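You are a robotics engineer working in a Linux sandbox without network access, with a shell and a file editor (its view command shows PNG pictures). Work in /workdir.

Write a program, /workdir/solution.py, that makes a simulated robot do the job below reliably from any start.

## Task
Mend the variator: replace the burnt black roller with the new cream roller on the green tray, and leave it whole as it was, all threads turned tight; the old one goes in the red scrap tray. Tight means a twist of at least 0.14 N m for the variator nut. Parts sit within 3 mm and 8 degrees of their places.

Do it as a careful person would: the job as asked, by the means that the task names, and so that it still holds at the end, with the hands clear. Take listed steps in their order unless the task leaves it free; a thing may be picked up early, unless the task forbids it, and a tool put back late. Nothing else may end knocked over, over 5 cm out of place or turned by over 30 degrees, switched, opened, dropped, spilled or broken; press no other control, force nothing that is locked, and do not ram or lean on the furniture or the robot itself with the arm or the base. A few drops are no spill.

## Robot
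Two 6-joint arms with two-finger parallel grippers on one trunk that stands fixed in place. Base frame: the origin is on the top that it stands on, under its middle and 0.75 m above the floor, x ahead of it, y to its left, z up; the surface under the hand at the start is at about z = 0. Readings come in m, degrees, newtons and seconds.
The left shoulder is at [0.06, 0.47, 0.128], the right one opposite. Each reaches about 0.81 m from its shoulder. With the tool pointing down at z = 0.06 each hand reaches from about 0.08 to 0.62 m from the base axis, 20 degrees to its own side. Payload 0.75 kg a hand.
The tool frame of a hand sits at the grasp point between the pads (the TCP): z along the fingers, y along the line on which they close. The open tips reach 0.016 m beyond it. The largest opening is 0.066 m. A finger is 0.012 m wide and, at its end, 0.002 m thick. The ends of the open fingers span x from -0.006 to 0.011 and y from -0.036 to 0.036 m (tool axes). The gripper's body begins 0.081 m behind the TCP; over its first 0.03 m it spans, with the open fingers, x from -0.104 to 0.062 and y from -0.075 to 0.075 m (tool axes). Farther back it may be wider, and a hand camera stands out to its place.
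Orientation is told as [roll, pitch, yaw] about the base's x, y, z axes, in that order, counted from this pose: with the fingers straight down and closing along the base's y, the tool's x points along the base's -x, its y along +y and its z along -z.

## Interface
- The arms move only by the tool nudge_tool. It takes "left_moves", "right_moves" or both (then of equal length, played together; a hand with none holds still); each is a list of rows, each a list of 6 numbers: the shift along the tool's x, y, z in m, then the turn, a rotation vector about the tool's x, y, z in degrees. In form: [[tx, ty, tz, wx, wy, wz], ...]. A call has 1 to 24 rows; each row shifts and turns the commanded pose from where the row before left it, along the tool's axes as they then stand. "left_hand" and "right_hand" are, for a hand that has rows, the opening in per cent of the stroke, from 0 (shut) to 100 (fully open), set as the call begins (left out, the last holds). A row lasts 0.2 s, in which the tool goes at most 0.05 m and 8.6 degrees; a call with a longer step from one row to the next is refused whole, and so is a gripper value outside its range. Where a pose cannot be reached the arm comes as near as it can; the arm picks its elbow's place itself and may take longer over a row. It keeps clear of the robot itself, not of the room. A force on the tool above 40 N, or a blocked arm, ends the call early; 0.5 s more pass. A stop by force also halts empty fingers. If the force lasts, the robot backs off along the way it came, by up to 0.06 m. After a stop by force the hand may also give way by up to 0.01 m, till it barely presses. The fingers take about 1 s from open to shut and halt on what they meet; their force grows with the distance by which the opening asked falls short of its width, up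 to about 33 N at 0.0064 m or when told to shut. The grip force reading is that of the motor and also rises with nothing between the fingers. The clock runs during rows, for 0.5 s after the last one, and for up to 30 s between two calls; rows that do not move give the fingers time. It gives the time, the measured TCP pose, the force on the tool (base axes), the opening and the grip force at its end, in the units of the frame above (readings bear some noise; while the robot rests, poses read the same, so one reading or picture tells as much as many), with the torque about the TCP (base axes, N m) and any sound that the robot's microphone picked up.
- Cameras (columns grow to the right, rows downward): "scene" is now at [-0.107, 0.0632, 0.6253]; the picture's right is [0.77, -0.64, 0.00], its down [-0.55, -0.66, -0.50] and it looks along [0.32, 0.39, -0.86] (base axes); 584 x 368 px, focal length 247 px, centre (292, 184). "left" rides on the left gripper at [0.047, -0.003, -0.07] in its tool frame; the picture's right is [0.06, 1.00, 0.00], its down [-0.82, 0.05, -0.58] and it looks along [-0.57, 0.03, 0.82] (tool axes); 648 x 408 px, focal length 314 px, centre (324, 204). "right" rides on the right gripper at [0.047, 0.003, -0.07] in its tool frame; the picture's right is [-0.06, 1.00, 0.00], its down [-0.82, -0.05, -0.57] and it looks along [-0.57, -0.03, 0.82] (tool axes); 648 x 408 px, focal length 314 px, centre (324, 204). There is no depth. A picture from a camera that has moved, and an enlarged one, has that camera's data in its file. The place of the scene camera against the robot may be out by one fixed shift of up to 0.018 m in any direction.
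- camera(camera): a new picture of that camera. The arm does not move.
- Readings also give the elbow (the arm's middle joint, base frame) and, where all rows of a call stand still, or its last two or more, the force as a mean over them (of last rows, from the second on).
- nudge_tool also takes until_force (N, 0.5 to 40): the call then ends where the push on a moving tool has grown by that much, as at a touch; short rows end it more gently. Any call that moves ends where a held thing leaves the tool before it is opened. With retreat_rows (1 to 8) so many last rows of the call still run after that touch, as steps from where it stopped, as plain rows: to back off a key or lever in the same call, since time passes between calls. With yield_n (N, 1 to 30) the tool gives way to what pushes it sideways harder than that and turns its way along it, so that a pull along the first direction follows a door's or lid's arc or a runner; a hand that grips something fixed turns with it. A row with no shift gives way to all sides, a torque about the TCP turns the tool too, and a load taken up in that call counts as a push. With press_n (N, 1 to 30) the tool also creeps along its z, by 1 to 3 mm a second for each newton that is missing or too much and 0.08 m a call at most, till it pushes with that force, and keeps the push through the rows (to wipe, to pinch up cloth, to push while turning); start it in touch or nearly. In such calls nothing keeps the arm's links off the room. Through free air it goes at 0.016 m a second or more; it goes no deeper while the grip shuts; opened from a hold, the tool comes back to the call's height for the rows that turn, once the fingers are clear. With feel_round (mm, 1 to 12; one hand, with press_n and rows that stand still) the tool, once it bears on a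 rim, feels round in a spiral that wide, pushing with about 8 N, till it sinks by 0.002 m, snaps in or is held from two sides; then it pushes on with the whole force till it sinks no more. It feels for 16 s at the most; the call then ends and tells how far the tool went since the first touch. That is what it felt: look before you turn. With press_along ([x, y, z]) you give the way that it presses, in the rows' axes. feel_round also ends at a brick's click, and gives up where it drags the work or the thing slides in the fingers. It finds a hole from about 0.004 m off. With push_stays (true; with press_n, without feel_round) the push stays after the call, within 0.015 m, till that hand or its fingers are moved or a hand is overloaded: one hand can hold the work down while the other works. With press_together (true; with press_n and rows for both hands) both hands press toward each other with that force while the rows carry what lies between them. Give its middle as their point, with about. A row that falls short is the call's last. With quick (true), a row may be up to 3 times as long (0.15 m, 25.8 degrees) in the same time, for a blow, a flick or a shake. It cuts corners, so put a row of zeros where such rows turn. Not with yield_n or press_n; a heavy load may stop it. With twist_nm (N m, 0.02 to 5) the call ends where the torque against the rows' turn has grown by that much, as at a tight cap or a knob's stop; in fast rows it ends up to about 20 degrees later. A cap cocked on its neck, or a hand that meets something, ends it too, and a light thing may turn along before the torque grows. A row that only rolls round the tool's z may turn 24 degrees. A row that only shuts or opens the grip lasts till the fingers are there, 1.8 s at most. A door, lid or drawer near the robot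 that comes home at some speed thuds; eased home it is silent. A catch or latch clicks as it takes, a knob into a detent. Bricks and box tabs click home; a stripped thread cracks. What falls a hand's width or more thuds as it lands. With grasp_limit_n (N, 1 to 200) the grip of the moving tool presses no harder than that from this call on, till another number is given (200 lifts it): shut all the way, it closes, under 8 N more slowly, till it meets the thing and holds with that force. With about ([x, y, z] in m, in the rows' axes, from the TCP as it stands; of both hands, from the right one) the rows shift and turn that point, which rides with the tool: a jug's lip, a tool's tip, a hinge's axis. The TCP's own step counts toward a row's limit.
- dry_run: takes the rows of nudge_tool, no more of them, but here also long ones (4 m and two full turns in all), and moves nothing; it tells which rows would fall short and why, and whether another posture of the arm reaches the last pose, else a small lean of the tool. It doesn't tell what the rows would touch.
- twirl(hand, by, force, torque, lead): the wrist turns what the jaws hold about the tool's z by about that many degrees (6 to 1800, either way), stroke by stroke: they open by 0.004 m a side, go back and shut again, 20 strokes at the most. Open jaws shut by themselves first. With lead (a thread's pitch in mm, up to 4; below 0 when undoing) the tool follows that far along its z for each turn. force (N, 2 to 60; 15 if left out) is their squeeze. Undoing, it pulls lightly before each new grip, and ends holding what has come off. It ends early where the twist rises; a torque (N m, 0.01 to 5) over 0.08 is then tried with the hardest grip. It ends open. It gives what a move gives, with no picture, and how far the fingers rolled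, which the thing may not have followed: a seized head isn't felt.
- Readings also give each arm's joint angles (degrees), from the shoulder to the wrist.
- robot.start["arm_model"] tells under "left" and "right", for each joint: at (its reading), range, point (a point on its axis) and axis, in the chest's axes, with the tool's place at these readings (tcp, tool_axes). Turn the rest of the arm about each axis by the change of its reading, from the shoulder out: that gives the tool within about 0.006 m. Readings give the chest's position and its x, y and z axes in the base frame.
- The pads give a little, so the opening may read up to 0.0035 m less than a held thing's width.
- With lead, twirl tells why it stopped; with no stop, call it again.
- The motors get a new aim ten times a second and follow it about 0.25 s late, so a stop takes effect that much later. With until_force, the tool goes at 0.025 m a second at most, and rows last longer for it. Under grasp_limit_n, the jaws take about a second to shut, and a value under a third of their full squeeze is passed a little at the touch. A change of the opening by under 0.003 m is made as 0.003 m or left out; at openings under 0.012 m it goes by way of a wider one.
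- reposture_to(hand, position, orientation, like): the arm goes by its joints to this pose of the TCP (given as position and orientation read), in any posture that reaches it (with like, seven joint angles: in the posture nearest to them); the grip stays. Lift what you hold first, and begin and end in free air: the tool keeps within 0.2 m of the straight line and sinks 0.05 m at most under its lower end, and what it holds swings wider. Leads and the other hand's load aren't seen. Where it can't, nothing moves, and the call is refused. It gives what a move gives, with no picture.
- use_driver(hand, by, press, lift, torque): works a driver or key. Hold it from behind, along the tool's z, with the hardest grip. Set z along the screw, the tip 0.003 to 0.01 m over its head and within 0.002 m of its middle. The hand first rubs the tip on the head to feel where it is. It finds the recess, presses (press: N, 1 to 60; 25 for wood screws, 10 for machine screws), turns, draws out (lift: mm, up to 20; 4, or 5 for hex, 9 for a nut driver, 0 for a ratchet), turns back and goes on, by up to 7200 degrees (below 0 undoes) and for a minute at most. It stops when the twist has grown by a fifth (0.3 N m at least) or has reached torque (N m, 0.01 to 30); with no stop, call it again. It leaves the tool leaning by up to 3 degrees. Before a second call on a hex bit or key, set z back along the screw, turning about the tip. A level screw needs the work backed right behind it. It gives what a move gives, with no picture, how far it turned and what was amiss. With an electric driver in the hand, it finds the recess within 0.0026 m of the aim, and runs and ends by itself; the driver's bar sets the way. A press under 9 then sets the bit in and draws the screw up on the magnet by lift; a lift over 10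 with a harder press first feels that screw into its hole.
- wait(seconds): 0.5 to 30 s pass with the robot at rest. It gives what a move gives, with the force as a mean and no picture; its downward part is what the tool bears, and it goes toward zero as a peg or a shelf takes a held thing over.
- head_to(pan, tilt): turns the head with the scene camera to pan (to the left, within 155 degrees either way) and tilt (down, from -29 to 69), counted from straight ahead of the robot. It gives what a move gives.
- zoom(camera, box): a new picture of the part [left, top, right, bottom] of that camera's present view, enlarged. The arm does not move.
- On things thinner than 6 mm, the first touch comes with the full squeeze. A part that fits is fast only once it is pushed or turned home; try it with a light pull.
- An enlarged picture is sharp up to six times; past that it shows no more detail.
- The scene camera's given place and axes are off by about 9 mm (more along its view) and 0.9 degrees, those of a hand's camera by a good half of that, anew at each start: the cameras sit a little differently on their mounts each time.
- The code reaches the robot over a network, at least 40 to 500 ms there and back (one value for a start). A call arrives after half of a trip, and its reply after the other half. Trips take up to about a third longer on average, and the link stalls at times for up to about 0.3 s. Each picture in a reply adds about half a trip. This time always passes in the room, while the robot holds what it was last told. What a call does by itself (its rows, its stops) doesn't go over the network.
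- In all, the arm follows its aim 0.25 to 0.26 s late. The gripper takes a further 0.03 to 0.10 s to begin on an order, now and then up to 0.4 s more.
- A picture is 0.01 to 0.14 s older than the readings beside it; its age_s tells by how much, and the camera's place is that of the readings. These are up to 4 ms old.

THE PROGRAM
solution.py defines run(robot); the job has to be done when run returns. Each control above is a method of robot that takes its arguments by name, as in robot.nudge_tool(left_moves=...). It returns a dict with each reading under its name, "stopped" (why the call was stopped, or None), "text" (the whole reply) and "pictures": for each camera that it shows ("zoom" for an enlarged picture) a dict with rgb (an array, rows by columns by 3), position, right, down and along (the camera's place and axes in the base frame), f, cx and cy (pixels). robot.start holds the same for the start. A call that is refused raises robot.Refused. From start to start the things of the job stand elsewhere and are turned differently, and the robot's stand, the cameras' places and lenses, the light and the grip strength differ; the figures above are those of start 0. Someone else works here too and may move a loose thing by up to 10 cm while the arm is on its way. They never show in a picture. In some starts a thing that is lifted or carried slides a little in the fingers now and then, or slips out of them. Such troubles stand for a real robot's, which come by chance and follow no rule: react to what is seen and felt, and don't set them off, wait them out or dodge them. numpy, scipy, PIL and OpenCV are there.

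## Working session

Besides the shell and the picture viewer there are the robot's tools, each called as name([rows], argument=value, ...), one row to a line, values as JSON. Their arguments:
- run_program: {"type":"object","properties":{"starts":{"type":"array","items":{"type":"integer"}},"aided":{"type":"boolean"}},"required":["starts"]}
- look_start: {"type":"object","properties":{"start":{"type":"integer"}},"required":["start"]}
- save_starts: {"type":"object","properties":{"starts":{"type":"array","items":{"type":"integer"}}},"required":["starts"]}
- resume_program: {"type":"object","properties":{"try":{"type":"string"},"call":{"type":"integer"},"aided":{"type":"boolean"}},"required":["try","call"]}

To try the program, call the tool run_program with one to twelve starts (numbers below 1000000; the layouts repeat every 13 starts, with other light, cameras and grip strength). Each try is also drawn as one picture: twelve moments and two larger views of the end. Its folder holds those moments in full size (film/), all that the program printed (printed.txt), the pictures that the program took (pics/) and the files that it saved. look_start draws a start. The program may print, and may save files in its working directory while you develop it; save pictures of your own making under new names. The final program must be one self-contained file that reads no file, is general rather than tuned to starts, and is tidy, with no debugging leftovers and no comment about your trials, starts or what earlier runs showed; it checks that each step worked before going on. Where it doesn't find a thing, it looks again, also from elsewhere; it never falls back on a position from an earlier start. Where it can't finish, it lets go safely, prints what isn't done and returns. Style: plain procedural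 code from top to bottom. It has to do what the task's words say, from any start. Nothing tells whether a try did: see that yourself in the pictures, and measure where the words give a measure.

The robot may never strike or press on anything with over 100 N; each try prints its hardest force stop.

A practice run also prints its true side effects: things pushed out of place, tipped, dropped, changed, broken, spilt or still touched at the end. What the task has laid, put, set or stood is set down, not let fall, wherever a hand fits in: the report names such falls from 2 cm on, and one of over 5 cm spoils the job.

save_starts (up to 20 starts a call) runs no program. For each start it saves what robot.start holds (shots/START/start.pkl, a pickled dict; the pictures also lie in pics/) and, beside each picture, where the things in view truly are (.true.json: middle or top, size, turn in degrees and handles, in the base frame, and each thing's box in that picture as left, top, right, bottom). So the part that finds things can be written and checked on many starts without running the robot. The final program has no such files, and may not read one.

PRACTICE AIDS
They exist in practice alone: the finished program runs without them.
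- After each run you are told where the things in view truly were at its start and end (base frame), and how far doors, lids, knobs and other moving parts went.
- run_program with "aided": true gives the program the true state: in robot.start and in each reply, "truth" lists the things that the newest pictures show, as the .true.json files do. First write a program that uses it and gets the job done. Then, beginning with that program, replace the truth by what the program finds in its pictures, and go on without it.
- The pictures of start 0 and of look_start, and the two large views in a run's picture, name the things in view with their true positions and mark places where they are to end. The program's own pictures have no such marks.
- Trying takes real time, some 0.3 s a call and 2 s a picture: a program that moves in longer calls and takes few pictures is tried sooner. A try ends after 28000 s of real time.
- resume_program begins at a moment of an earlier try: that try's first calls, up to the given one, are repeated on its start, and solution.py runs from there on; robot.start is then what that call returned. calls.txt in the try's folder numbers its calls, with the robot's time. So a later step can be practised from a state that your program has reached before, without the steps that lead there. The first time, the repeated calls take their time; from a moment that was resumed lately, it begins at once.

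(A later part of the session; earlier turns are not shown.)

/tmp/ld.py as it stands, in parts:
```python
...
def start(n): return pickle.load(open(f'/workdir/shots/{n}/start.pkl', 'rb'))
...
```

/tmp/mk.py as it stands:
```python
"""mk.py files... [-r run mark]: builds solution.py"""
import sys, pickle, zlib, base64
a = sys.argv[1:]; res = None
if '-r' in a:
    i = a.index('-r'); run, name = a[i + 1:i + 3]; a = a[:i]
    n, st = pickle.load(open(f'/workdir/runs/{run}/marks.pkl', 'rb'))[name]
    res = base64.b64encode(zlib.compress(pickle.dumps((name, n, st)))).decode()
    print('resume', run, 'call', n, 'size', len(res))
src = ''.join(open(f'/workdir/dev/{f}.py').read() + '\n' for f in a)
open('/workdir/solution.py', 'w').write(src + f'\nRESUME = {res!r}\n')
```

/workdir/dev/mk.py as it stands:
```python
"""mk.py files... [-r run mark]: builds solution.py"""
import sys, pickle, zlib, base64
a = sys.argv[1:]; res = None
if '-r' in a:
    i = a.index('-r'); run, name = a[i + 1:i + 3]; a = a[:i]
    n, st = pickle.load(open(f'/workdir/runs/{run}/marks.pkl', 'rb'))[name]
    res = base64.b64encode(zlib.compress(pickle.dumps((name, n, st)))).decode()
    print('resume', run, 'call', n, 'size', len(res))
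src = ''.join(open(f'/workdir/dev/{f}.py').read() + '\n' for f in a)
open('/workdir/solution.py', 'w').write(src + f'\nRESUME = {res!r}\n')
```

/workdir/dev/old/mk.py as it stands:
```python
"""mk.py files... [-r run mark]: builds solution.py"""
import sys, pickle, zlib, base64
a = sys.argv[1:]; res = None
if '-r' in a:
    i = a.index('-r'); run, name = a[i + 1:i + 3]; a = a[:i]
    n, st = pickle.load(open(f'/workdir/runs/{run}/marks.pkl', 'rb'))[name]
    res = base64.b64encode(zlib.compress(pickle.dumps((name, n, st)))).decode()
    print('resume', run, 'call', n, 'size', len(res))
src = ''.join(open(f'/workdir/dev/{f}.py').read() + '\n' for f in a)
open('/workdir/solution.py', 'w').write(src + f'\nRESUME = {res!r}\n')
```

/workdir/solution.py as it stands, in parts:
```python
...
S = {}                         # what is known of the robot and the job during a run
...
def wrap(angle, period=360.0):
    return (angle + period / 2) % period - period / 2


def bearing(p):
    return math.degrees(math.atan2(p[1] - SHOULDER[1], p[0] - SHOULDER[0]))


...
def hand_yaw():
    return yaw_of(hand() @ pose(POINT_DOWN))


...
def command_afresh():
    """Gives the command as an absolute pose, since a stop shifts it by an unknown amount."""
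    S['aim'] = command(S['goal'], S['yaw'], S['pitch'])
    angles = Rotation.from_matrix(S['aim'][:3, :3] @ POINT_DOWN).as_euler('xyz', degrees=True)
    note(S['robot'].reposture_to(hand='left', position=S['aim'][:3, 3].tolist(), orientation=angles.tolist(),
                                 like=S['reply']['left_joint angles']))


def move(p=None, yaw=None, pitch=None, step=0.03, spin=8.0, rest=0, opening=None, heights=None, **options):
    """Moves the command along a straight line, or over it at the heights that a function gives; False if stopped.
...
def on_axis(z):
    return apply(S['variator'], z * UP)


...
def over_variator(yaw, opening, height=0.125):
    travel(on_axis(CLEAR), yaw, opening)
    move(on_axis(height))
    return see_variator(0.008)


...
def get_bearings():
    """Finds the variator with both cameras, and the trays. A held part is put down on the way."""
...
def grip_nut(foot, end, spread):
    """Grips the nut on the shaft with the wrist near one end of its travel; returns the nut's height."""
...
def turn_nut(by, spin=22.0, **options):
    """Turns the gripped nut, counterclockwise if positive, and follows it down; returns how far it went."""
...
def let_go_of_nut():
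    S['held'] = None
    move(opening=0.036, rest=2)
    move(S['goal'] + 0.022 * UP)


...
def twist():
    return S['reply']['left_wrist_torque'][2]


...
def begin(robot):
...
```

View /tmp/s.png

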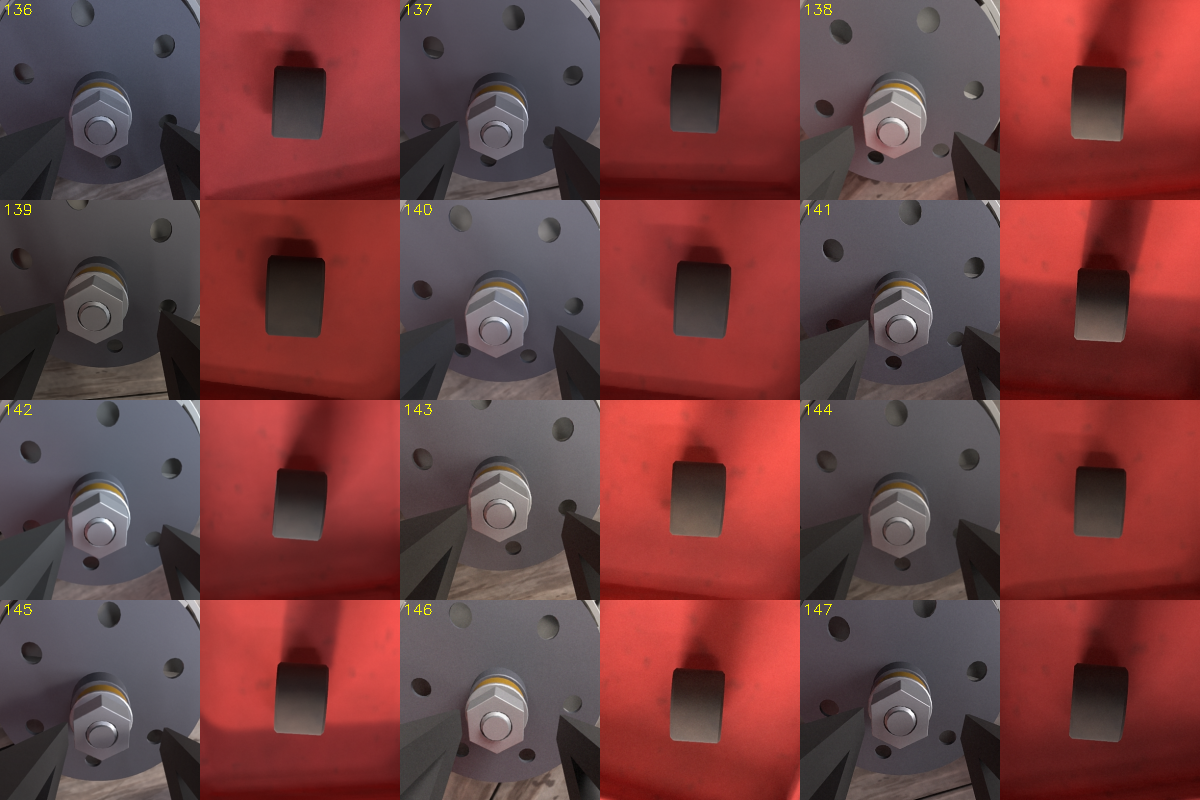

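run_program(starts=[148,149,150,151,152,153,154,155,156,157,158,159], aided=false)

```text
start 148: the program ran to its end; ended at 596 s after 453 calls; force stops 0; side effects: none; picture: runs/066_start148/film.png
truly, at the start (base frame, m): variator pulley on its stand middle [0.224, 0.309, 0.045], turned -53.0 degrees; cream roller middle [0.223, 0.099, 0.014], turned -163.0 degrees; ramp plate middle [0.224, 0.309, 0.057], turned -53.0 degrees; variator nut middle [0.224, 0.309, 0.08], turned -53.0 degrees; scrap top [0.334, 0.145, 0.004], turned -89.0 degrees; clutch pressure plate middle [0.49, -0.328, 0.017], turned -80.0 degrees; cardboard scrap middle [0.53, -0.541, 0.001], turned -90.0 degrees; blue flat screwdriver middle [0.545, -0.361, 0.009], turned 93.0 degrees; worn brake shoe middle [0.475, -0.31, 0.013], turned 38.0 degrees; green wire middle [0.461, 0.581, 0.078]; emery stick middle [0.394, -0.27, 0.003], turned 8.0 degrees; gear lever middle [0.629, -0.365, 0.026], turned -88.0 degrees; primary gear middle [0.666, -0.446, 0.059], turned -12.0 degrees; starter motor middle [0.661, -0.363, 0.036], turned -117.0 degrees; clutch plate middle [0.618, -0.29, 0.039], turned -72.0 degrees; float bowl middle [0.425, -0.187, 0.018], turned -120.0 degrees
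truly, at the end (base frame, m): variator pulley on its stand middle [0.224, 0.309, 0.045], turned -53.0 degrees; cream roller middle [0.238, 0.342, 0.04], turned 67.0 degrees; ramp plate middle [0.223, 0.309, 0.057], turned -54.0 degrees; variator nut middle [0.224, 0.309, 0.08], turned -159.0 degrees; burnt black roller middle [0.326, 0.144, 0.014], turned 0.0 degrees; scrap top [0.334, 0.145, 0.004], turned -89.0 degrees; clutch pressure plate middle [0.49, -0.328, 0.017], turned -80.0 degrees; cardboard scrap middle [0.53, -0.541, 0.001], turned -90.0 degrees; blue flat screwdriver middle [0.545, -0.361, 0.009], turned 93.0 degrees; worn brake shoe middle [0.475, -0.31, 0.013], turned 38.0 degrees; green wire middle [0.461, 0.581, 0.078]; emery stick middle [0.394, -0.27, 0.003], turned 8.0 degrees; gear lever middle [0.629, -0.365, 0.026], turned -88.0 degrees; primary gear middle [0.666, -0.446, 0.059], turned -12.0 degrees; starter motor middle [0.661, -0.363, 0.036], turned -117.0 degrees; clutch plate middle [0.618, -0.29, 0.039], turned -72.0 degrees
truly, parts that move: choke lever turns from 0 (shut) to 45 (open) degrees: -0 at the start, -0 to -0 on the way, -0 at the end; fuel tap lever turns from 0 (shut) to 90 (open) degrees: 0 at the start, 0 to 0 on the way, 0 at the end
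The variator is mended and the burnt roller lies in the scrap tray.

start 149: the program ran to its end; ended at 575 s after 446 calls; force stops 0; side effects: none; picture: runs/066_start149/film.png
truly, at the start (base frame, m): variator pulley on its stand middle [0.265, 0.294, 0.045], turned -80.0 degrees; cream roller middle [0.244, 0.13, 0.014], turned -178.0 degrees; ramp plate middle [0.265, 0.294, 0.057], turned -80.0 degrees; variator nut middle [0.265, 0.294, 0.08], turned -80.0 degrees; scrap top [0.358, 0.145, 0.004], turned -78.0 degrees; clutch pressure plate middle [0.49, -0.328, 0.017], turned -80.0 degrees; cardboard scrap middle [0.53, -0.541, 0.001], turned -90.0 degrees; blue flat screwdriver middle [0.545, -0.361, 0.009], turned 93.0 degrees; worn brake shoe middle [0.475, -0.31, 0.013], turned 38.0 degrees; emery stick middle [0.394, -0.27, 0.003], turned 8.0 degrees; gear lever middle [0.629, -0.365, 0.026], turned -88.0 degrees; primary gear middle [0.666, -0.446, 0.059], turned -12.0 degrees; starter motor middle [0.661, -0.363, 0.036], turned -117.0 degrees; clutch plate middle [0.618, -0.29, 0.039], turned -72.0 degrees; float bowl middle [0.425, -0.187, 0.018], turned -120.0 degrees; finned cylinder middle [0.688, -0.445, 0.022], turned 105.0 degrees
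truly, at the end (base frame, m): variator pulley on its stand middle [0.265, 0.294, 0.045], turned -80.0 degrees; cream roller middle [0.298, 0.282, 0.04], turned -21.0 degrees; cream roller middle [0.292, 0.317, 0.04], turned 40.0 degrees; ramp plate middle [0.265, 0.294, 0.057], turned -80.0 degrees; variator nut middle [0.265, 0.294, 0.08], turned 148.0 degrees; burnt black roller middle [0.354, 0.143, 0.014], turned -2.0 degrees; scrap top [0.358, 0.145, 0.004], turned -78.0 degrees; clutch pressure plate middle [0.49, -0.328, 0.017], turned -80.0 degrees; cardboard scrap middle [0.53, -0.541, 0.001], turned -90.0 degrees; blue flat screwdriver middle [0.545, -0.361, 0.009], turned 93.0 degrees; worn brake shoe middle [0.475, -0.31, 0.013], turned 38.0 degrees; emery stick middle [0.394, -0.27, 0.003], turned 8.0 degrees; gear lever middle [0.629, -0.365, 0.026], turned -88.0 degrees; primary gear middle [0.666, -0.446, 0.059], turned -12.0 degrees; starter motor middle [0.661, -0.363, 0.036], turned -117.0 degrees; clutch plate middle [0.618, -0.29, 0.039], turned -72.0 degrees
truly, parts that move: choke lever turns from 0 (shut) to 45 (open) degrees: -0 at the start, -0 to -0 on the way, -0 at the end; fuel tap lever turns from 0 (shut) to 90 (open) degrees: 0 at the start, 0 to 0 on the way, 0 at the end
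The variator is mended and the burnt roller lies in the scrap tray.

start 150: the program ran to its end; ended at 640 s after 447 calls; force stops 0; side effects: none; picture: runs/066_start150/film.png
truly, at the start (base frame, m): variator pulley on its stand middle [0.3, 0.346, 0.045], turned -86.0 degrees; cream roller middle [0.225, 0.081, 0.014], turned -166.0 degrees; ramp plate middle [0.3, 0.346, 0.057], turned -86.0 degrees; variator nut middle [0.3, 0.346, 0.08], turned -86.0 degrees; scrap top [0.363, 0.151, 0.004], turned -88.0 degrees; clutch pressure plate middle [0.49, -0.328, 0.017], turned -80.0 degrees; cardboard scrap middle [0.53, -0.541, 0.001], turned -90.0 degrees; blue flat screwdriver middle [0.545, -0.361, 0.009], turned 93.0 degrees; worn brake shoe middle [0.475, -0.31, 0.013], turned 38.0 degrees; emery stick middle [0.394, -0.27, 0.003], turned 8.0 degrees; gear lever middle [0.629, -0.365, 0.026], turned -88.0 degrees; primary gear middle [0.666, -0.446, 0.059], turned -12.0 degrees; steel brake shoe middle [0.517, 0.22, 0.051], turned 45.0 degrees; red scrap tray middle [0.363, 0.151, 0.009], turned -88.0 degrees; starter motor middle [0.661, -0.363, 0.036], turned -117.0 degrees; clutch plate middle [0.618, -0.29, 0.039], turned -72.0 degrees
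truly, at the end (base frame, m): variator pulley on its stand middle [0.3, 0.346, 0.045], turned -86.0 degrees; cream roller middle [0.303, 0.311, 0.04], turned -86.0 degrees; cream roller middle [0.332, 0.331, 0.04], turned -26.0 degrees; ramp plate middle [0.3, 0.346, 0.057], turned -85.0 degrees; variator nut middle [0.3, 0.346, 0.08], turned 167.0 degrees; burnt black roller middle [0.361, 0.152, 0.014], turned 0.0 degrees; scrap top [0.363, 0.151, 0.004], turned -88.0 degrees; clutch pressure plate middle [0.49, -0.328, 0.017], turned -80.0 degrees; cardboard scrap middle [0.53, -0.541, 0.001], turned -90.0 degrees; blue flat screwdriver middle [0.545, -0.361, 0.009], turned 93.0 degrees; worn brake shoe middle [0.475, -0.31, 0.013], turned 38.0 degrees; emery stick middle [0.394, -0.27, 0.003], turned 8.0 degrees; gear lever middle [0.629, -0.365, 0.026], turned -88.0 degrees; primary gear middle [0.666, -0.446, 0.059], turned -12.0 degrees; steel brake shoe middle [0.517, 0.22, 0.051], turned 45.0 degrees; red scrap tray middle [0.363, 0.151, 0.009], turned -88.0 degrees
truly, parts that move: choke lever turns from 0 (shut) to 45 (open) degrees: -0 at the start, -0 to -0 on the way, -0 at the end; idle screw turns from 0 (shut) to 1440 (open) degrees: -0 at the start, -0 to -0 on the way, -0 at the end; fuel tap lever turns from 0 (shut) to 90 (open) degrees: 0 at the start, 0 to 0 on the way, 0 at the end
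The variator is mended and the burnt roller lies in the scrap tray.

start 151: the program ran to its end; ended at 727 s after 452 calls; force stops 0; side effects: none; picture: runs/066_start151/film.png
truly, at the start (base frame, m): variator pulley on its stand middle [0.138, 0.31, 0.045], turned -72.0 degrees; cream roller middle [0.19, 0.104, 0.014], turned 167.0 degrees; ramp plate middle [0.138, 0.31, 0.057], turned -72.0 degrees; variator nut middle [0.138, 0.31, 0.08], turned -72.0 degrees; scrap top [0.334, 0.153, 0.004], turned -82.0 degrees; clutch pressure plate middle [0.49, -0.328, 0.017], turned -80.0 degrees; cardboard scrap middle [0.53, -0.541, 0.001], turned -90.0 degrees; blue flat screwdriver middle [0.545, -0.361, 0.009], turned 93.0 degrees; worn brake shoe middle [0.475, -0.31, 0.013], turned 38.0 degrees; emery stick middle [0.394, -0.27, 0.003], turned 8.0 degrees; gear lever middle [0.629, -0.365, 0.026], turned -88.0 degrees; primary gear middle [0.666, -0.446, 0.059], turned -12.0 degrees; starter motor middle [0.661, -0.363, 0.036], turned -117.0 degrees; clutch plate middle [0.618, -0.29, 0.039], turned -72.0 degrees; float bowl middle [0.425, -0.187, 0.018], turned -120.0 degrees; finned cylinder middle [0.688, -0.445, 0.022], turned 105.0 degrees
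truly, at the end (base frame, m): variator pulley on its stand middle [0.138, 0.31, 0.045], turned -72.0 degrees; ramp plate middle [0.138, 0.31, 0.057], turned -72.0 degrees; variator nut middle [0.138, 0.31, 0.08], turned -167.0 degrees; burnt black roller middle [0.332, 0.152, 0.014], turned -2.0 degrees; scrap top [0.334, 0.153, 0.004], turned -82.0 degrees; clutch pressure plate middle [0.49, -0.328, 0.017], turned -80.0 degrees; cardboard scrap middle [0.53, -0.541, 0.001], turned -90.0 degrees; blue flat screwdriver middle [0.545, -0.361, 0.009], turned 93.0 degrees; worn brake shoe middle [0.475, -0.31, 0.013], turned 38.0 degrees; emery stick middle [0.394, -0.27, 0.003], turned 8.0 degrees; gear lever middle [0.629, -0.365, 0.026], turned -88.0 degrees; primary gear middle [0.666, -0.446, 0.059], turned -12.0 degrees; starter motor middle [0.661, -0.363, 0.036], turned -117.0 degrees; clutch plate middle [0.618, -0.29, 0.039], turned -72.0 degrees; float bowl middle [0.425, -0.187, 0.018], turned -120.0 degrees; finned cylinder middle [0.688, -0.445, 0.022], turned 105.0 degrees
truly, parts that move: choke lever turns from 0 (shut) to 45 (open) degrees: -0 at the start, -0 to -0 on the way, -0 at the end; fuel tap lever turns from 0 (shut) to 90 (open) degrees: 0 at the start, 0 to 0 on the way, 0 at the end
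The variator is mended and the burnt roller lies in the scrap tray.

start 152: the program ran to its end; ended at 633 s after 457 calls; force stops 0; side effects: none; picture: runs/066_start152/film.png
truly, at the start (base frame, m): variator pulley on its stand middle [0.283, 0.322, 0.045], turned -55.0 degrees; cream roller middle [0.231, 0.112, 0.014], turned -166.0 degrees; ramp plate middle [0.283, 0.322, 0.057], turned -55.0 degrees; variator nut middle [0.283, 0.322, 0.08], turned -55.0 degrees; scrap top [0.354, 0.161, 0.004], turned -90.0 degrees; clutch pressure plate middle [0.49, -0.328, 0.017], turned -80.0 degrees; cardboard scrap middle [0.53, -0.541, 0.001], turned -90.0 degrees; blue flat screwdriver middle [0.545, -0.361, 0.009], turned 93.0 degrees; worn brake shoe middle [0.475, -0.31, 0.013], turned 38.0 degrees; emery stick middle [0.394, -0.27, 0.003], turned 8.0 degrees; gear lever middle [0.629, -0.365, 0.026], turned -88.0 degrees; primary gear middle [0.666, -0.446, 0.059], turned -12.0 degrees; starter motor middle [0.661, -0.363, 0.036], turned -117.0 degrees; clutch plate middle [0.618, -0.29, 0.039], turned -72.0 degrees; float bowl middle [0.425, -0.187, 0.018], turned -120.0 degrees; finned cylinder middle [0.688, -0.445, 0.022], turned 105.0 degrees
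truly, at the end (base frame, m): variator pulley on its stand middle [0.283, 0.323, 0.045], turned -55.0 degrees; cream roller middle [0.304, 0.294, 0.04], turned -55.0 degrees; cream roller middle [0.318, 0.326, 0.04], turned 5.0 degrees; ramp plate middle [0.283, 0.323, 0.057], turned -55.0 degrees; spacer collar middle [0.283, 0.323, 0.069], turned -55.0 degrees; variator nut middle [0.283, 0.323, 0.08], turned 160.0 degrees; burnt black roller middle [0.35, 0.164, 0.014], turned 5.0 degrees; scrap top [0.354, 0.161, 0.004], turned -90.0 degrees; clutch pressure plate middle [0.49, -0.328, 0.017], turned -80.0 degrees; cardboard scrap middle [0.53, -0.541, 0.001], turned -90.0 degrees; blue flat screwdriver middle [0.545, -0.361, 0.009], turned 93.0 degrees; worn brake shoe middle [0.475, -0.31, 0.013], turned 38.0 degrees; emery stick middle [0.394, -0.27, 0.003], turned 8.0 degrees; gear lever middle [0.629, -0.365, 0.026], turned -88.0 degrees; primary gear middle [0.666, -0.446, 0.059], turned -12.0 degrees; starter motor middle [0.661, -0.363, 0.036], turned -117.0 degrees
truly, parts that move: choke lever turns from 0 (shut) to 45 (open) degrees: -0 at the start, -0 to -0 on the way, -0 at the end; fuel tap lever turns from 0 (shut) to 90 (open) degrees: 0 at the start, 0 to 0 on the way, 0 at the end
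The variator is mended and the burnt roller lies in the scrap tray.

start 153: the program ran to its end; ended at 621 s after 469 calls; force stops 0; side effects: none; picture: runs/066_start153/film.png
truly, at the start (base frame, m): variator pulley on its stand middle [0.18, 0.317, 0.045], turned -77.0 degrees; cream roller middle [0.208, 0.111, 0.014], turned -165.0 degrees; ramp plate middle [0.18, 0.317, 0.057], turned -77.0 degrees; variator nut middle [0.18, 0.317, 0.08], turned -77.0 degrees; scrap top [0.325, 0.141, 0.004], turned 177.0 degrees; clutch pressure plate middle [0.49, -0.328, 0.017], turned -80.0 degrees; cardboard scrap middle [0.53, -0.541, 0.001], turned -90.0 degrees; blue flat screwdriver middle [0.545, -0.361, 0.009], turned 93.0 degrees; worn brake shoe middle [0.475, -0.31, 0.013], turned 38.0 degrees; emery stick middle [0.394, -0.27, 0.003], turned 8.0 degrees; gear lever middle [0.629, -0.365, 0.026], turned -88.0 degrees; primary gear middle [0.666, -0.446, 0.059], turned -12.0 degrees; starter motor middle [0.661, -0.363, 0.036], turned -117.0 degrees; clutch plate middle [0.618, -0.29, 0.039], turned -72.0 degrees; float bowl middle [0.425, -0.187, 0.018], turned -120.0 degrees; finned cylinder middle [0.688, -0.445, 0.022], turned 105.0 degrees
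truly, at the end (base frame, m): variator pulley on its stand middle [0.18, 0.317, 0.045], turned -77.0 degrees; ramp plate middle [0.18, 0.317, 0.057], turned -77.0 degrees; variator nut middle [0.18, 0.317, 0.08], turned 140.0 degrees; burnt black roller middle [0.322, 0.137, 0.014], turned 0.0 degrees; scrap top [0.325, 0.141, 0.004], turned 177.0 degrees; clutch pressure plate middle [0.49, -0.328, 0.017], turned -80.0 degrees; cardboard scrap middle [0.53, -0.541, 0.001], turned -90.0 degrees; blue flat screwdriver middle [0.545, -0.361, 0.009], turned 93.0 degrees; worn brake shoe middle [0.475, -0.31, 0.013], turned 38.0 degrees; emery stick middle [0.394, -0.27, 0.003], turned 8.0 degrees; gear lever middle [0.629, -0.365, 0.026], turned -88.0 degrees; primary gear middle [0.666, -0.446, 0.059], turned -12.0 degrees; starter motor middle [0.661, -0.363, 0.036], turned -117.0 degrees; clutch plate middle [0.618, -0.29, 0.039], turned -72.0 degrees; float bowl middle [0.425, -0.187, 0.018], turned -120.0 degrees; finned cylinder middle [0.688, -0.445, 0.022], turned 105.0 degrees
truly, parts that move: choke lever turns from 0 (shut) to 45 (open) degrees: -0 at the start, -0 to -0 on the way, -0 at the end; fuel tap lever turns from 0 (shut) to 90 (open) degrees: 0 at the start, 0 to 0 on the way, 0 at the end
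Could not put on the collar yet: the collar is not where it was
The variator is mended and the burnt roller lies in the scrap tray.

start 154: the program ran to its end; ended at 598 s after 477 calls; force stops 0; side effects: none; picture: runs/066_start154/film.png
truly, at the start (base frame, m): variator pulley on its stand middle [0.202, 0.303, 0.045], turned -103.0 degrees; cream roller middle [0.23, 0.087, 0.014], turned -168.0 degrees; ramp plate middle [0.202, 0.303, 0.057], turned -103.0 degrees; variator nut middle [0.202, 0.303, 0.08], turned -103.0 degrees; scrap top [0.353, 0.156, 0.004], turned -97.0 degrees; clutch pressure plate middle [0.49, -0.328, 0.017], turned -80.0 degrees; cardboard scrap middle [0.53, -0.541, 0.001], turned -90.0 degrees; blue flat screwdriver middle [0.545, -0.361, 0.009], turned 93.0 degrees; worn brake shoe middle [0.475, -0.31, 0.013], turned 38.0 degrees; emery stick middle [0.394, -0.27, 0.003], turned 8.0 degrees; gear lever middle [0.629, -0.365, 0.026], turned -88.0 degrees; primary gear middle [0.666, -0.446, 0.059], turned -12.0 degrees; starter motor middle [0.661, -0.363, 0.036], turned -117.0 degrees; clutch plate middle [0.618, -0.29, 0.039], turned -72.0 degrees; float bowl middle [0.425, -0.187, 0.018], turned -120.0 degrees; green wire middle [0.461, 0.581, 0.078]
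truly, at the end (base frame, m): variator pulley on its stand middle [0.202, 0.303, 0.045], turned -103.0 degrees; ramp plate middle [0.203, 0.303, 0.057], turned -103.0 degrees; variator nut middle [0.202, 0.303, 0.08], turned 138.0 degrees; burnt black roller middle [0.35, 0.154, 0.014], turned -4.0 degrees; scrap top [0.353, 0.156, 0.004], turned -97.0 degrees; clutch pressure plate middle [0.49, -0.328, 0.017], turned -80.0 degrees; cardboard scrap middle [0.53, -0.541, 0.001], turned -90.0 degrees; blue flat screwdriver middle [0.545, -0.361, 0.009], turned 93.0 degrees; worn brake shoe middle [0.475, -0.31, 0.013], turned 38.0 degrees; emery stick middle [0.394, -0.27, 0.003], turned 8.0 degrees; gear lever middle [0.629, -0.365, 0.026], turned -88.0 degrees; primary gear middle [0.666, -0.446, 0.059], turned -12.0 degrees; starter motor middle [0.661, -0.363, 0.036], turned -117.0 degrees; clutch plate middle [0.618, -0.29, 0.039], turned -72.0 degrees; float bowl middle [0.425, -0.187, 0.018], turned -120.0 degrees; green wire middle [0.461, 0.581, 0.078]
truly, parts that move: fuel tap lever turns from 0 (shut) to 90 (open) degrees: 0 at the start, 0 to 0 on the way, 0 at the end; choke lever turns from 0 (shut) to 45 (open) degrees: -0 at the start, -0 to -0 on the way, -0 at the end
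Could not put on the collar yet: the collar is not where it was
The variator is mended and the burnt roller lies in the scrap tray.

start 155: the program ran to its end; ended at 632 s after 449 calls; force stops 0; side effects: none; picture: runs/066_start155/film.png
truly, at the start (base frame, m): variator pulley on its stand middle [0.208, 0.314, 0.045], turned -40.0 degrees; cream roller middle [0.219, 0.117, 0.014], turned -151.0 degrees; ramp plate middle [0.208, 0.314, 0.057], turned -40.0 degrees; variator nut middle [0.208, 0.314, 0.08], turned -40.0 degrees; scrap top [0.357, 0.148, 0.004], turned -80.0 degrees; clutch pressure plate middle [0.49, -0.328, 0.017], turned -80.0 degrees; cardboard scrap middle [0.53, -0.541, 0.001], turned -90.0 degrees; blue flat screwdriver middle [0.545, -0.361, 0.009], turned 93.0 degrees; worn brake shoe middle [0.475, -0.31, 0.013], turned 38.0 degrees; green wire middle [0.461, 0.581, 0.078]; emery stick middle [0.394, -0.27, 0.003], turned 8.0 degrees; steel brake shoe middle [0.517, 0.22, 0.051], turned 45.0 degrees; gear lever middle [0.629, -0.365, 0.026], turned -88.0 degrees; primary gear middle [0.666, -0.446, 0.059], turned -12.0 degrees; starter motor middle [0.661, -0.363, 0.036], turned -117.0 degrees; clutch plate middle [0.618, -0.29, 0.039], turned -72.0 degrees
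truly, at the end (base frame, m): variator pulley on its stand middle [0.207, 0.314, 0.045], turned -40.0 degrees; ramp plate middle [0.207, 0.314, 0.057], turned -41.0 degrees; spacer collar middle [0.207, 0.314, 0.069], turned -40.0 degrees; variator nut middle [0.207, 0.314, 0.08], turned -160.0 degrees; burnt black roller middle [0.347, 0.146, 0.014], turned -2.0 degrees; scrap top [0.357, 0.148, 0.004], turned -80.0 degrees; clutch pressure plate middle [0.49, -0.328, 0.017], turned -80.0 degrees; cardboard scrap middle [0.53, -0.541, 0.001], turned -90.0 degrees; blue flat screwdriver middle [0.545, -0.361, 0.009], turned 93.0 degrees; worn brake shoe middle [0.475, -0.31, 0.013], turned 38.0 degrees; green wire middle [0.461, 0.581, 0.078]; steel brake shoe middle [0.517, 0.22, 0.051], turned 45.0 degrees; emery stick middle [0.394, -0.27, 0.003], turned 8.0 degrees; gear lever middle [0.629, -0.365, 0.026], turned -88.0 degrees; primary gear middle [0.666, -0.446, 0.059], turned -12.0 degrees; red scrap tray middle [0.357, 0.148, 0.009], turned -80.0 degrees
truly, parts that move: choke lever turns from 0 (shut) to 45 (open) degrees: -0 at the start, -0 to -0 on the way, -0 at the end; fuel tap lever turns from 0 (shut) to 90 (open) degrees: 0 at the start, 0 to 0 on the way, 0 at the end
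The variator is mended and the burnt roller lies in the scrap tray.

start 156: the program ran to its end; ended at 561 s after 453 calls; force stops 0; side effects: none; picture: runs/066_start156/film.png
truly, at the start (base frame, m): variator pulley on its stand middle [0.315, 0.287, 0.045], turned -69.0 degrees; cream roller middle [0.209, 0.096, 0.014], turned -172.0 degrees; ramp plate middle [0.315, 0.287, 0.057], turned -69.0 degrees; spacer collar middle [0.315, 0.287, 0.069], turned -69.0 degrees; variator nut middle [0.315, 0.287, 0.08], turned -69.0 degrees; scrap top [0.326, 0.139, 0.004], turned -93.0 degrees; clutch pressure plate middle [0.49, -0.328, 0.017], turned -80.0 degrees; cardboard scrap middle [0.53, -0.541, 0.001], turned -90.0 degrees; blue flat screwdriver middle [0.545, -0.361, 0.009], turned 93.0 degrees; worn brake shoe middle [0.475, -0.31, 0.013], turned 38.0 degrees; emery stick middle [0.394, -0.27, 0.003], turned 8.0 degrees; gear lever middle [0.629, -0.365, 0.026], turned -88.0 degrees; primary gear middle [0.666, -0.446, 0.059], turned -12.0 degrees; steel brake shoe middle [0.517, 0.22, 0.051], turned 45.0 degrees; green wire middle [0.461, 0.581, 0.078]; starter motor middle [0.661, -0.363, 0.036], turned -117.0 degrees
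truly, at the end (base frame, m): variator pulley on its stand middle [0.315, 0.287, 0.045], turned -69.0 degrees; cream roller middle [0.35, 0.281, 0.04], turned -9.0 degrees; ramp plate middle [0.315, 0.287, 0.057], turned -69.0 degrees; spacer collar middle [0.315, 0.287, 0.069], turned -68.0 degrees; variator nut middle [0.315, 0.287, 0.08], turned 157.0 degrees; burnt black roller middle [0.321, 0.139, 0.014], turned 1.0 degrees; scrap top [0.326, 0.139, 0.004], turned -93.0 degrees; clutch pressure plate middle [0.49, -0.328, 0.017], turned -80.0 degrees; cardboard scrap middle [0.53, -0.541, 0.001], turned -90.0 degrees; blue flat screwdriver middle [0.545, -0.361, 0.009], turned 93.0 degrees; worn brake shoe middle [0.475, -0.31, 0.013], turned 38.0 degrees; emery stick middle [0.394, -0.27, 0.003], turned 8.0 degrees; gear lever middle [0.629, -0.365, 0.026], turned -88.0 degrees; primary gear middle [0.666, -0.446, 0.059], turned -12.0 degrees; steel brake shoe middle [0.517, 0.22, 0.051], turned 45.0 degrees; green wire middle [0.461, 0.581, 0.078]
truly, parts that move: choke lever turns from 0 (shut) to 45 (open) degrees: -0 at the start, -0 to -0 on the way, -0 at the end; fuel tap lever turns from 0 (shut) to 90 (open) degrees: 0 at the start, 0 to 0 on the way, 0 at the end
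The variator is mended and the burnt roller lies in the scrap tray.

start 157: the program ran to its end; ended at 588 s after 445 calls; force stops 0; side effects: none; picture: runs/066_start157/film.png
truly, at the start (base frame, m): variator pulley on its stand middle [0.305, 0.31, 0.045], turned -86.0 degrees; cream roller middle [0.207, 0.102, 0.014], turned 156.0 degrees; ramp plate middle [0.305, 0.31, 0.057], turned -86.0 degrees; spacer collar middle [0.305, 0.31, 0.069], turned -86.0 degrees; variator nut middle [0.305, 0.31, 0.08], turned -86.0 degrees; scrap top [0.359, 0.154, 0.004], turned -173.0 degrees; clutch pressure plate middle [0.49, -0.328, 0.017], turned -80.0 degrees; cardboard scrap middle [0.53, -0.541, 0.001], turned -90.0 degrees; blue flat screwdriver middle [0.545, -0.361, 0.009], turned 93.0 degrees; worn brake shoe middle [0.475, -0.31, 0.013], turned 38.0 degrees; emery stick middle [0.394, -0.27, 0.003], turned 8.0 degrees; gear lever middle [0.629, -0.365, 0.026], turned -88.0 degrees; primary gear middle [0.666, -0.446, 0.059], turned -12.0 degrees; starter motor middle [0.661, -0.363, 0.036], turned -117.0 degrees; clutch plate middle [0.618, -0.29, 0.039], turned -72.0 degrees; float bowl middle [0.425, -0.187, 0.018], turned -120.0 degrees
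truly, at the end (base frame, m): variator pulley on its stand middle [0.305, 0.31, 0.045], turned -86.0 degrees; cream roller middle [0.334, 0.33, 0.04], turned 34.0 degrees; ramp plate middle [0.305, 0.31, 0.057], turned -86.0 degrees; spacer collar middle [0.305, 0.31, 0.069], turned -88.0 degrees; variator nut middle [0.305, 0.31, 0.08], turned 154.0 degrees; burnt black roller middle [0.35, 0.154, 0.014], turned -2.0 degrees; scrap top [0.359, 0.154, 0.004], turned -173.0 degrees; clutch pressure plate middle [0.49, -0.328, 0.017], turned -80.0 degrees; cardboard scrap middle [0.53, -0.541, 0.001], turned -90.0 degrees; blue flat screwdriver middle [0.545, -0.361, 0.009], turned 93.0 degrees; worn brake shoe middle [0.475, -0.31, 0.013], turned 38.0 degrees; emery stick middle [0.394, -0.27, 0.003], turned 8.0 degrees; gear lever middle [0.629, -0.365, 0.026], turned -88.0 degrees; primary gear middle [0.666, -0.446, 0.059], turned -12.0 degrees; starter motor middle [0.661, -0.363, 0.036], turned -117.0 degrees; clutch plate middle [0.618, -0.29, 0.039], turned -72.0 degrees
truly, parts that move: fuel tap lever turns from 0 (shut) to 90 (open) degrees: 0 at the start, 0 to 0 on the way, 0 at the end
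The variator is mended and the burnt roller lies in the scrap tray.

start 158: the program ran to its end; ended at 627 s after 449 calls; force stops 0; side effects: none; picture: runs/066_start158/film.png
truly, at the start (base frame, m): variator pulley on its stand middle [0.29, 0.28, 0.045], turned -89.0 degrees; cream roller middle [0.208, 0.126, 0.014], turned -155.0 degrees; ramp plate middle [0.29, 0.28, 0.057], turned -89.0 degrees; variator nut middle [0.29, 0.28, 0.08], turned -89.0 degrees; scrap top [0.351, 0.14, 0.004], turned 97.0 degrees; clutch pressure plate middle [0.49, -0.328, 0.017], turned -80.0 degrees; cardboard scrap middle [0.53, -0.541, 0.001], turned -90.0 degrees; blue flat screwdriver middle [0.545, -0.361, 0.009], turned 93.0 degrees; worn brake shoe middle [0.475, -0.31, 0.013], turned 38.0 degrees; emery stick middle [0.394, -0.27, 0.003], turned 8.0 degrees; gear lever middle [0.629, -0.365, 0.026], turned -88.0 degrees; primary gear middle [0.666, -0.446, 0.059], turned -12.0 degrees; starter motor middle [0.661, -0.363, 0.036], turned -117.0 degrees; clutch plate middle [0.618, -0.29, 0.039], turned -72.0 degrees; float bowl middle [0.425, -0.187, 0.018], turned -120.0 degrees; finned cylinder middle [0.688, -0.445, 0.022], turned 105.0 degrees
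truly, at the end (base frame, m): variator pulley on its stand middle [0.29, 0.28, 0.045], turned -89.0 degrees; cream roller middle [0.32, 0.298, 0.04], turned 31.0 degrees; ramp plate middle [0.29, 0.28, 0.057], turned -89.0 degrees; spacer collar middle [0.29, 0.279, 0.069], turned -89.0 degrees; variator nut middle [0.29, 0.28, 0.08], turned 157.0 degrees; burnt black roller middle [0.345, 0.14, 0.014], turned 1.0 degrees; scrap top [0.351, 0.14, 0.004], turned 97.0 degrees; clutch pressure plate middle [0.49, -0.328, 0.017], turned -80.0 degrees; cardboard scrap middle [0.53, -0.541, 0.001], turned -90.0 degrees; blue flat screwdriver middle [0.545, -0.361, 0.009], turned 93.0 degrees; worn brake shoe middle [0.475, -0.31, 0.013], turned 38.0 degrees; emery stick middle [0.394, -0.27, 0.003], turned 8.0 degrees; gear lever middle [0.629, -0.365, 0.026], turned -88.0 degrees; primary gear middle [0.666, -0.446, 0.059], turned -12.0 degrees; starter motor middle [0.661, -0.363, 0.036], turned -117.0 degrees; clutch plate middle [0.618, -0.29, 0.039], turned -72.0 degrees
truly, parts that move: fuel tap lever turns from 0 (shut) to 90 (open) degrees: 0 at the start, 0 to 0 on the way, 0 at the end; choke lever turns from 0 (shut) to 45 (open) degrees: -0 at the start, -0 to -0 on the way, -0 at the end
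The variator is mended and the burnt roller lies in the scrap tray.

start 159: the program ran to its end; ended at 660 s after 444 calls; force stops 0; side effects: none; picture: runs/066_start159/film.png
truly, at the start (base frame, m): variator pulley on its stand middle [0.159, 0.274, 0.045], turned -101.0 degrees; cream roller middle [0.204, 0.113, 0.014], turned -159.0 degrees; ramp plate middle [0.159, 0.274, 0.057], turned -101.0 degrees; variator nut middle [0.159, 0.274, 0.08], turned -101.0 degrees; scrap top [0.337, 0.14, 0.004], turned -101.0 degrees; clutch pressure plate middle [0.49, -0.328, 0.017], turned -80.0 degrees; cardboard scrap middle [0.53, -0.541, 0.001], turned -90.0 degrees; blue flat screwdriver middle [0.545, -0.361, 0.009], turned 93.0 degrees; worn brake shoe middle [0.475, -0.31, 0.013], turned 38.0 degrees; emery stick middle [0.394, -0.27, 0.003], turned 8.0 degrees; gear lever middle [0.629, -0.365, 0.026], turned -88.0 degrees; primary gear middle [0.666, -0.446, 0.059], turned -12.0 degrees; starter motor middle [0.661, -0.363, 0.036], turned -117.0 degrees; clutch plate middle [0.618, -0.29, 0.039], turned -72.0 degrees; float bowl middle [0.425, -0.187, 0.018], turned -120.0 degrees; finned cylinder middle [0.688, -0.445, 0.022], turned 105.0 degrees
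truly, at the end (base frame, m): variator pulley on its stand middle [0.159, 0.274, 0.045], turned -101.0 degrees; ramp plate middle [0.159, 0.274, 0.057], turned -99.0 degrees; spacer collar middle [0.159, 0.274, 0.069], turned -97.0 degrees; variator nut middle [0.159, 0.274, 0.08], turned 137.0 degrees; burnt black roller middle [0.33, 0.136, 0.014], turned 4.0 degrees; scrap top [0.337, 0.14, 0.004], turned -101.0 degrees; clutch pressure plate middle [0.49, -0.328, 0.017], turned -80.0 degrees; cardboard scrap middle [0.53, -0.541, 0.001], turned -90.0 degrees; blue flat screwdriver middle [0.545, -0.361, 0.009], turned 93.0 degrees; worn brake shoe middle [0.475, -0.31, 0.013], turned 38.0 degrees; emery stick middle [0.394, -0.27, 0.003], turned 8.0 degrees; gear lever middle [0.629, -0.365, 0.026], turned -88.0 degrees; primary gear middle [0.666, -0.446, 0.059], turned -12.0 degrees; starter motor middle [0.661, -0.363, 0.036], turned -117.0 degrees; clutch plate middle [0.618, -0.29, 0.039], turned -72.0 degrees; float bowl middle [0.425, -0.187, 0.018], turned -120.0 degrees
truly, parts that move: choke lever turns from 0 (shut) to 45 (open) degrees: -0 at the start, -0 to -0 on the way, -0 at the end; air screw turns from 0 (shut) to 1440 (open) degrees: -0 at the start, -0 to -0 on the way, -0 at the end; fuel tap lever turns from 0 (shut) to 90 (open) degrees: 0 at the start, 0 to 0 on the way, 0 at the end
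The variator is mended and the burnt roller lies in the scrap tray.
```

```bash
cd /workdir && cmp solution.py dev/old/final65.py && tail -2 runs/065_start137/calls.txt runs/065_start146/calls.txt && cat > dev/x16.py <<'E'
# measures the twist that holds the nut at the end of a finished try (development only)
def run(robot):
    robot.start.setdefault('head pan, tilt', [50.0, 59.7])
    if 'left' not in robot.start.get('pictures', {}):
        robot.start['pictures'] = robot.camera(camera='left')['pictures']
    begin(robot)
    command_afresh()
    get_bearings()
    over_variator(bearing(on_axis(0)) - 135, 0.036)
    free = []
    for k in range(6):
        move(yaw=S['yaw'] + 3, spin=3.0); free.append(twist())
    print('free wrist, undoing way:', free)
    foot = grip_nut(0.079, -135, 0.008)
    print('foot', mm(foot))
    out = []
    for k in range(24):
        turn_nut(2, 2.0); out.append((round(wrap(hand_yaw() - S['yaw']), 1), twist()))
    print('undoing (lag, twist):', out)
    let_go_of_nut()
E
python dev/mk.py a_head b_geom c_arm d_shapes e_find f_job h_run dbg x16
```

```text
tail: option used in invalid context -- 2
Traceback (most recent call last):
  File "/workdir/dev/mk.py", line 9, in <module>
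    src = ''.join(open(f'/workdir/dev/{f}.py').read() + '\n' for f in a)
  File "/workdir/dev/mk.py", line 9, in <genexpr>
    src = ''.join(open(f'/workdir/dev/{f}.py').read() + '\n' for f in a)
                  ~~~~^^^^^^^^^^^^^^^^^^^^^^^^
FileNotFoundError: [Errno 2] No such file or directory: '/workdir/dev/x16.py'
```

```bash
cd /workdir && cmp solution.py dev/old/final65.py && echo SAME; wc -l solution.py; python -c "import ast;ast.parse(open('solution.py').read());print('ok')"; ls; ls dev
```

```text
SAME
1631 solution.py
ok
dev
pics
runs
shots
solution.py
start0
L
a_head.py
b_geom.py
c_arm.py
core.py
d_shapes.py
data4.pkl
dbg.py
drift.py
e1.py
e2.py
e3.py
e4.py
e5.py
e_find.py
f_job.py
final.sh
fing.pkl
h_run.py
i_final.py
kin.py
kin2.py
ld.py
lib0.py
mk.py
mk.sh
mont.py
off.py
old
showfit.py
stand.py
sub.py
t1.py
t10.py
t11.py
t12.py
t13.py
t14.py
t15.py
t16.py
t17.py
t18.py
t19.py
t2.py
t20.py
t21.py
t22.py
t23.py
t24.py
t25.py
t3.py
t4.py
t5.py
t6.py
t7.py
t8.py
t9.py
tro.py
util.py
vis.py
x0.py
x1.py
x10.py
x11.py
x12.py
x13.py
x14.py
x15.py
x2.py
x3.py
x4.py
x5.py
x6.py
x7.py
x8.py
x9.py
z_dev.py
```

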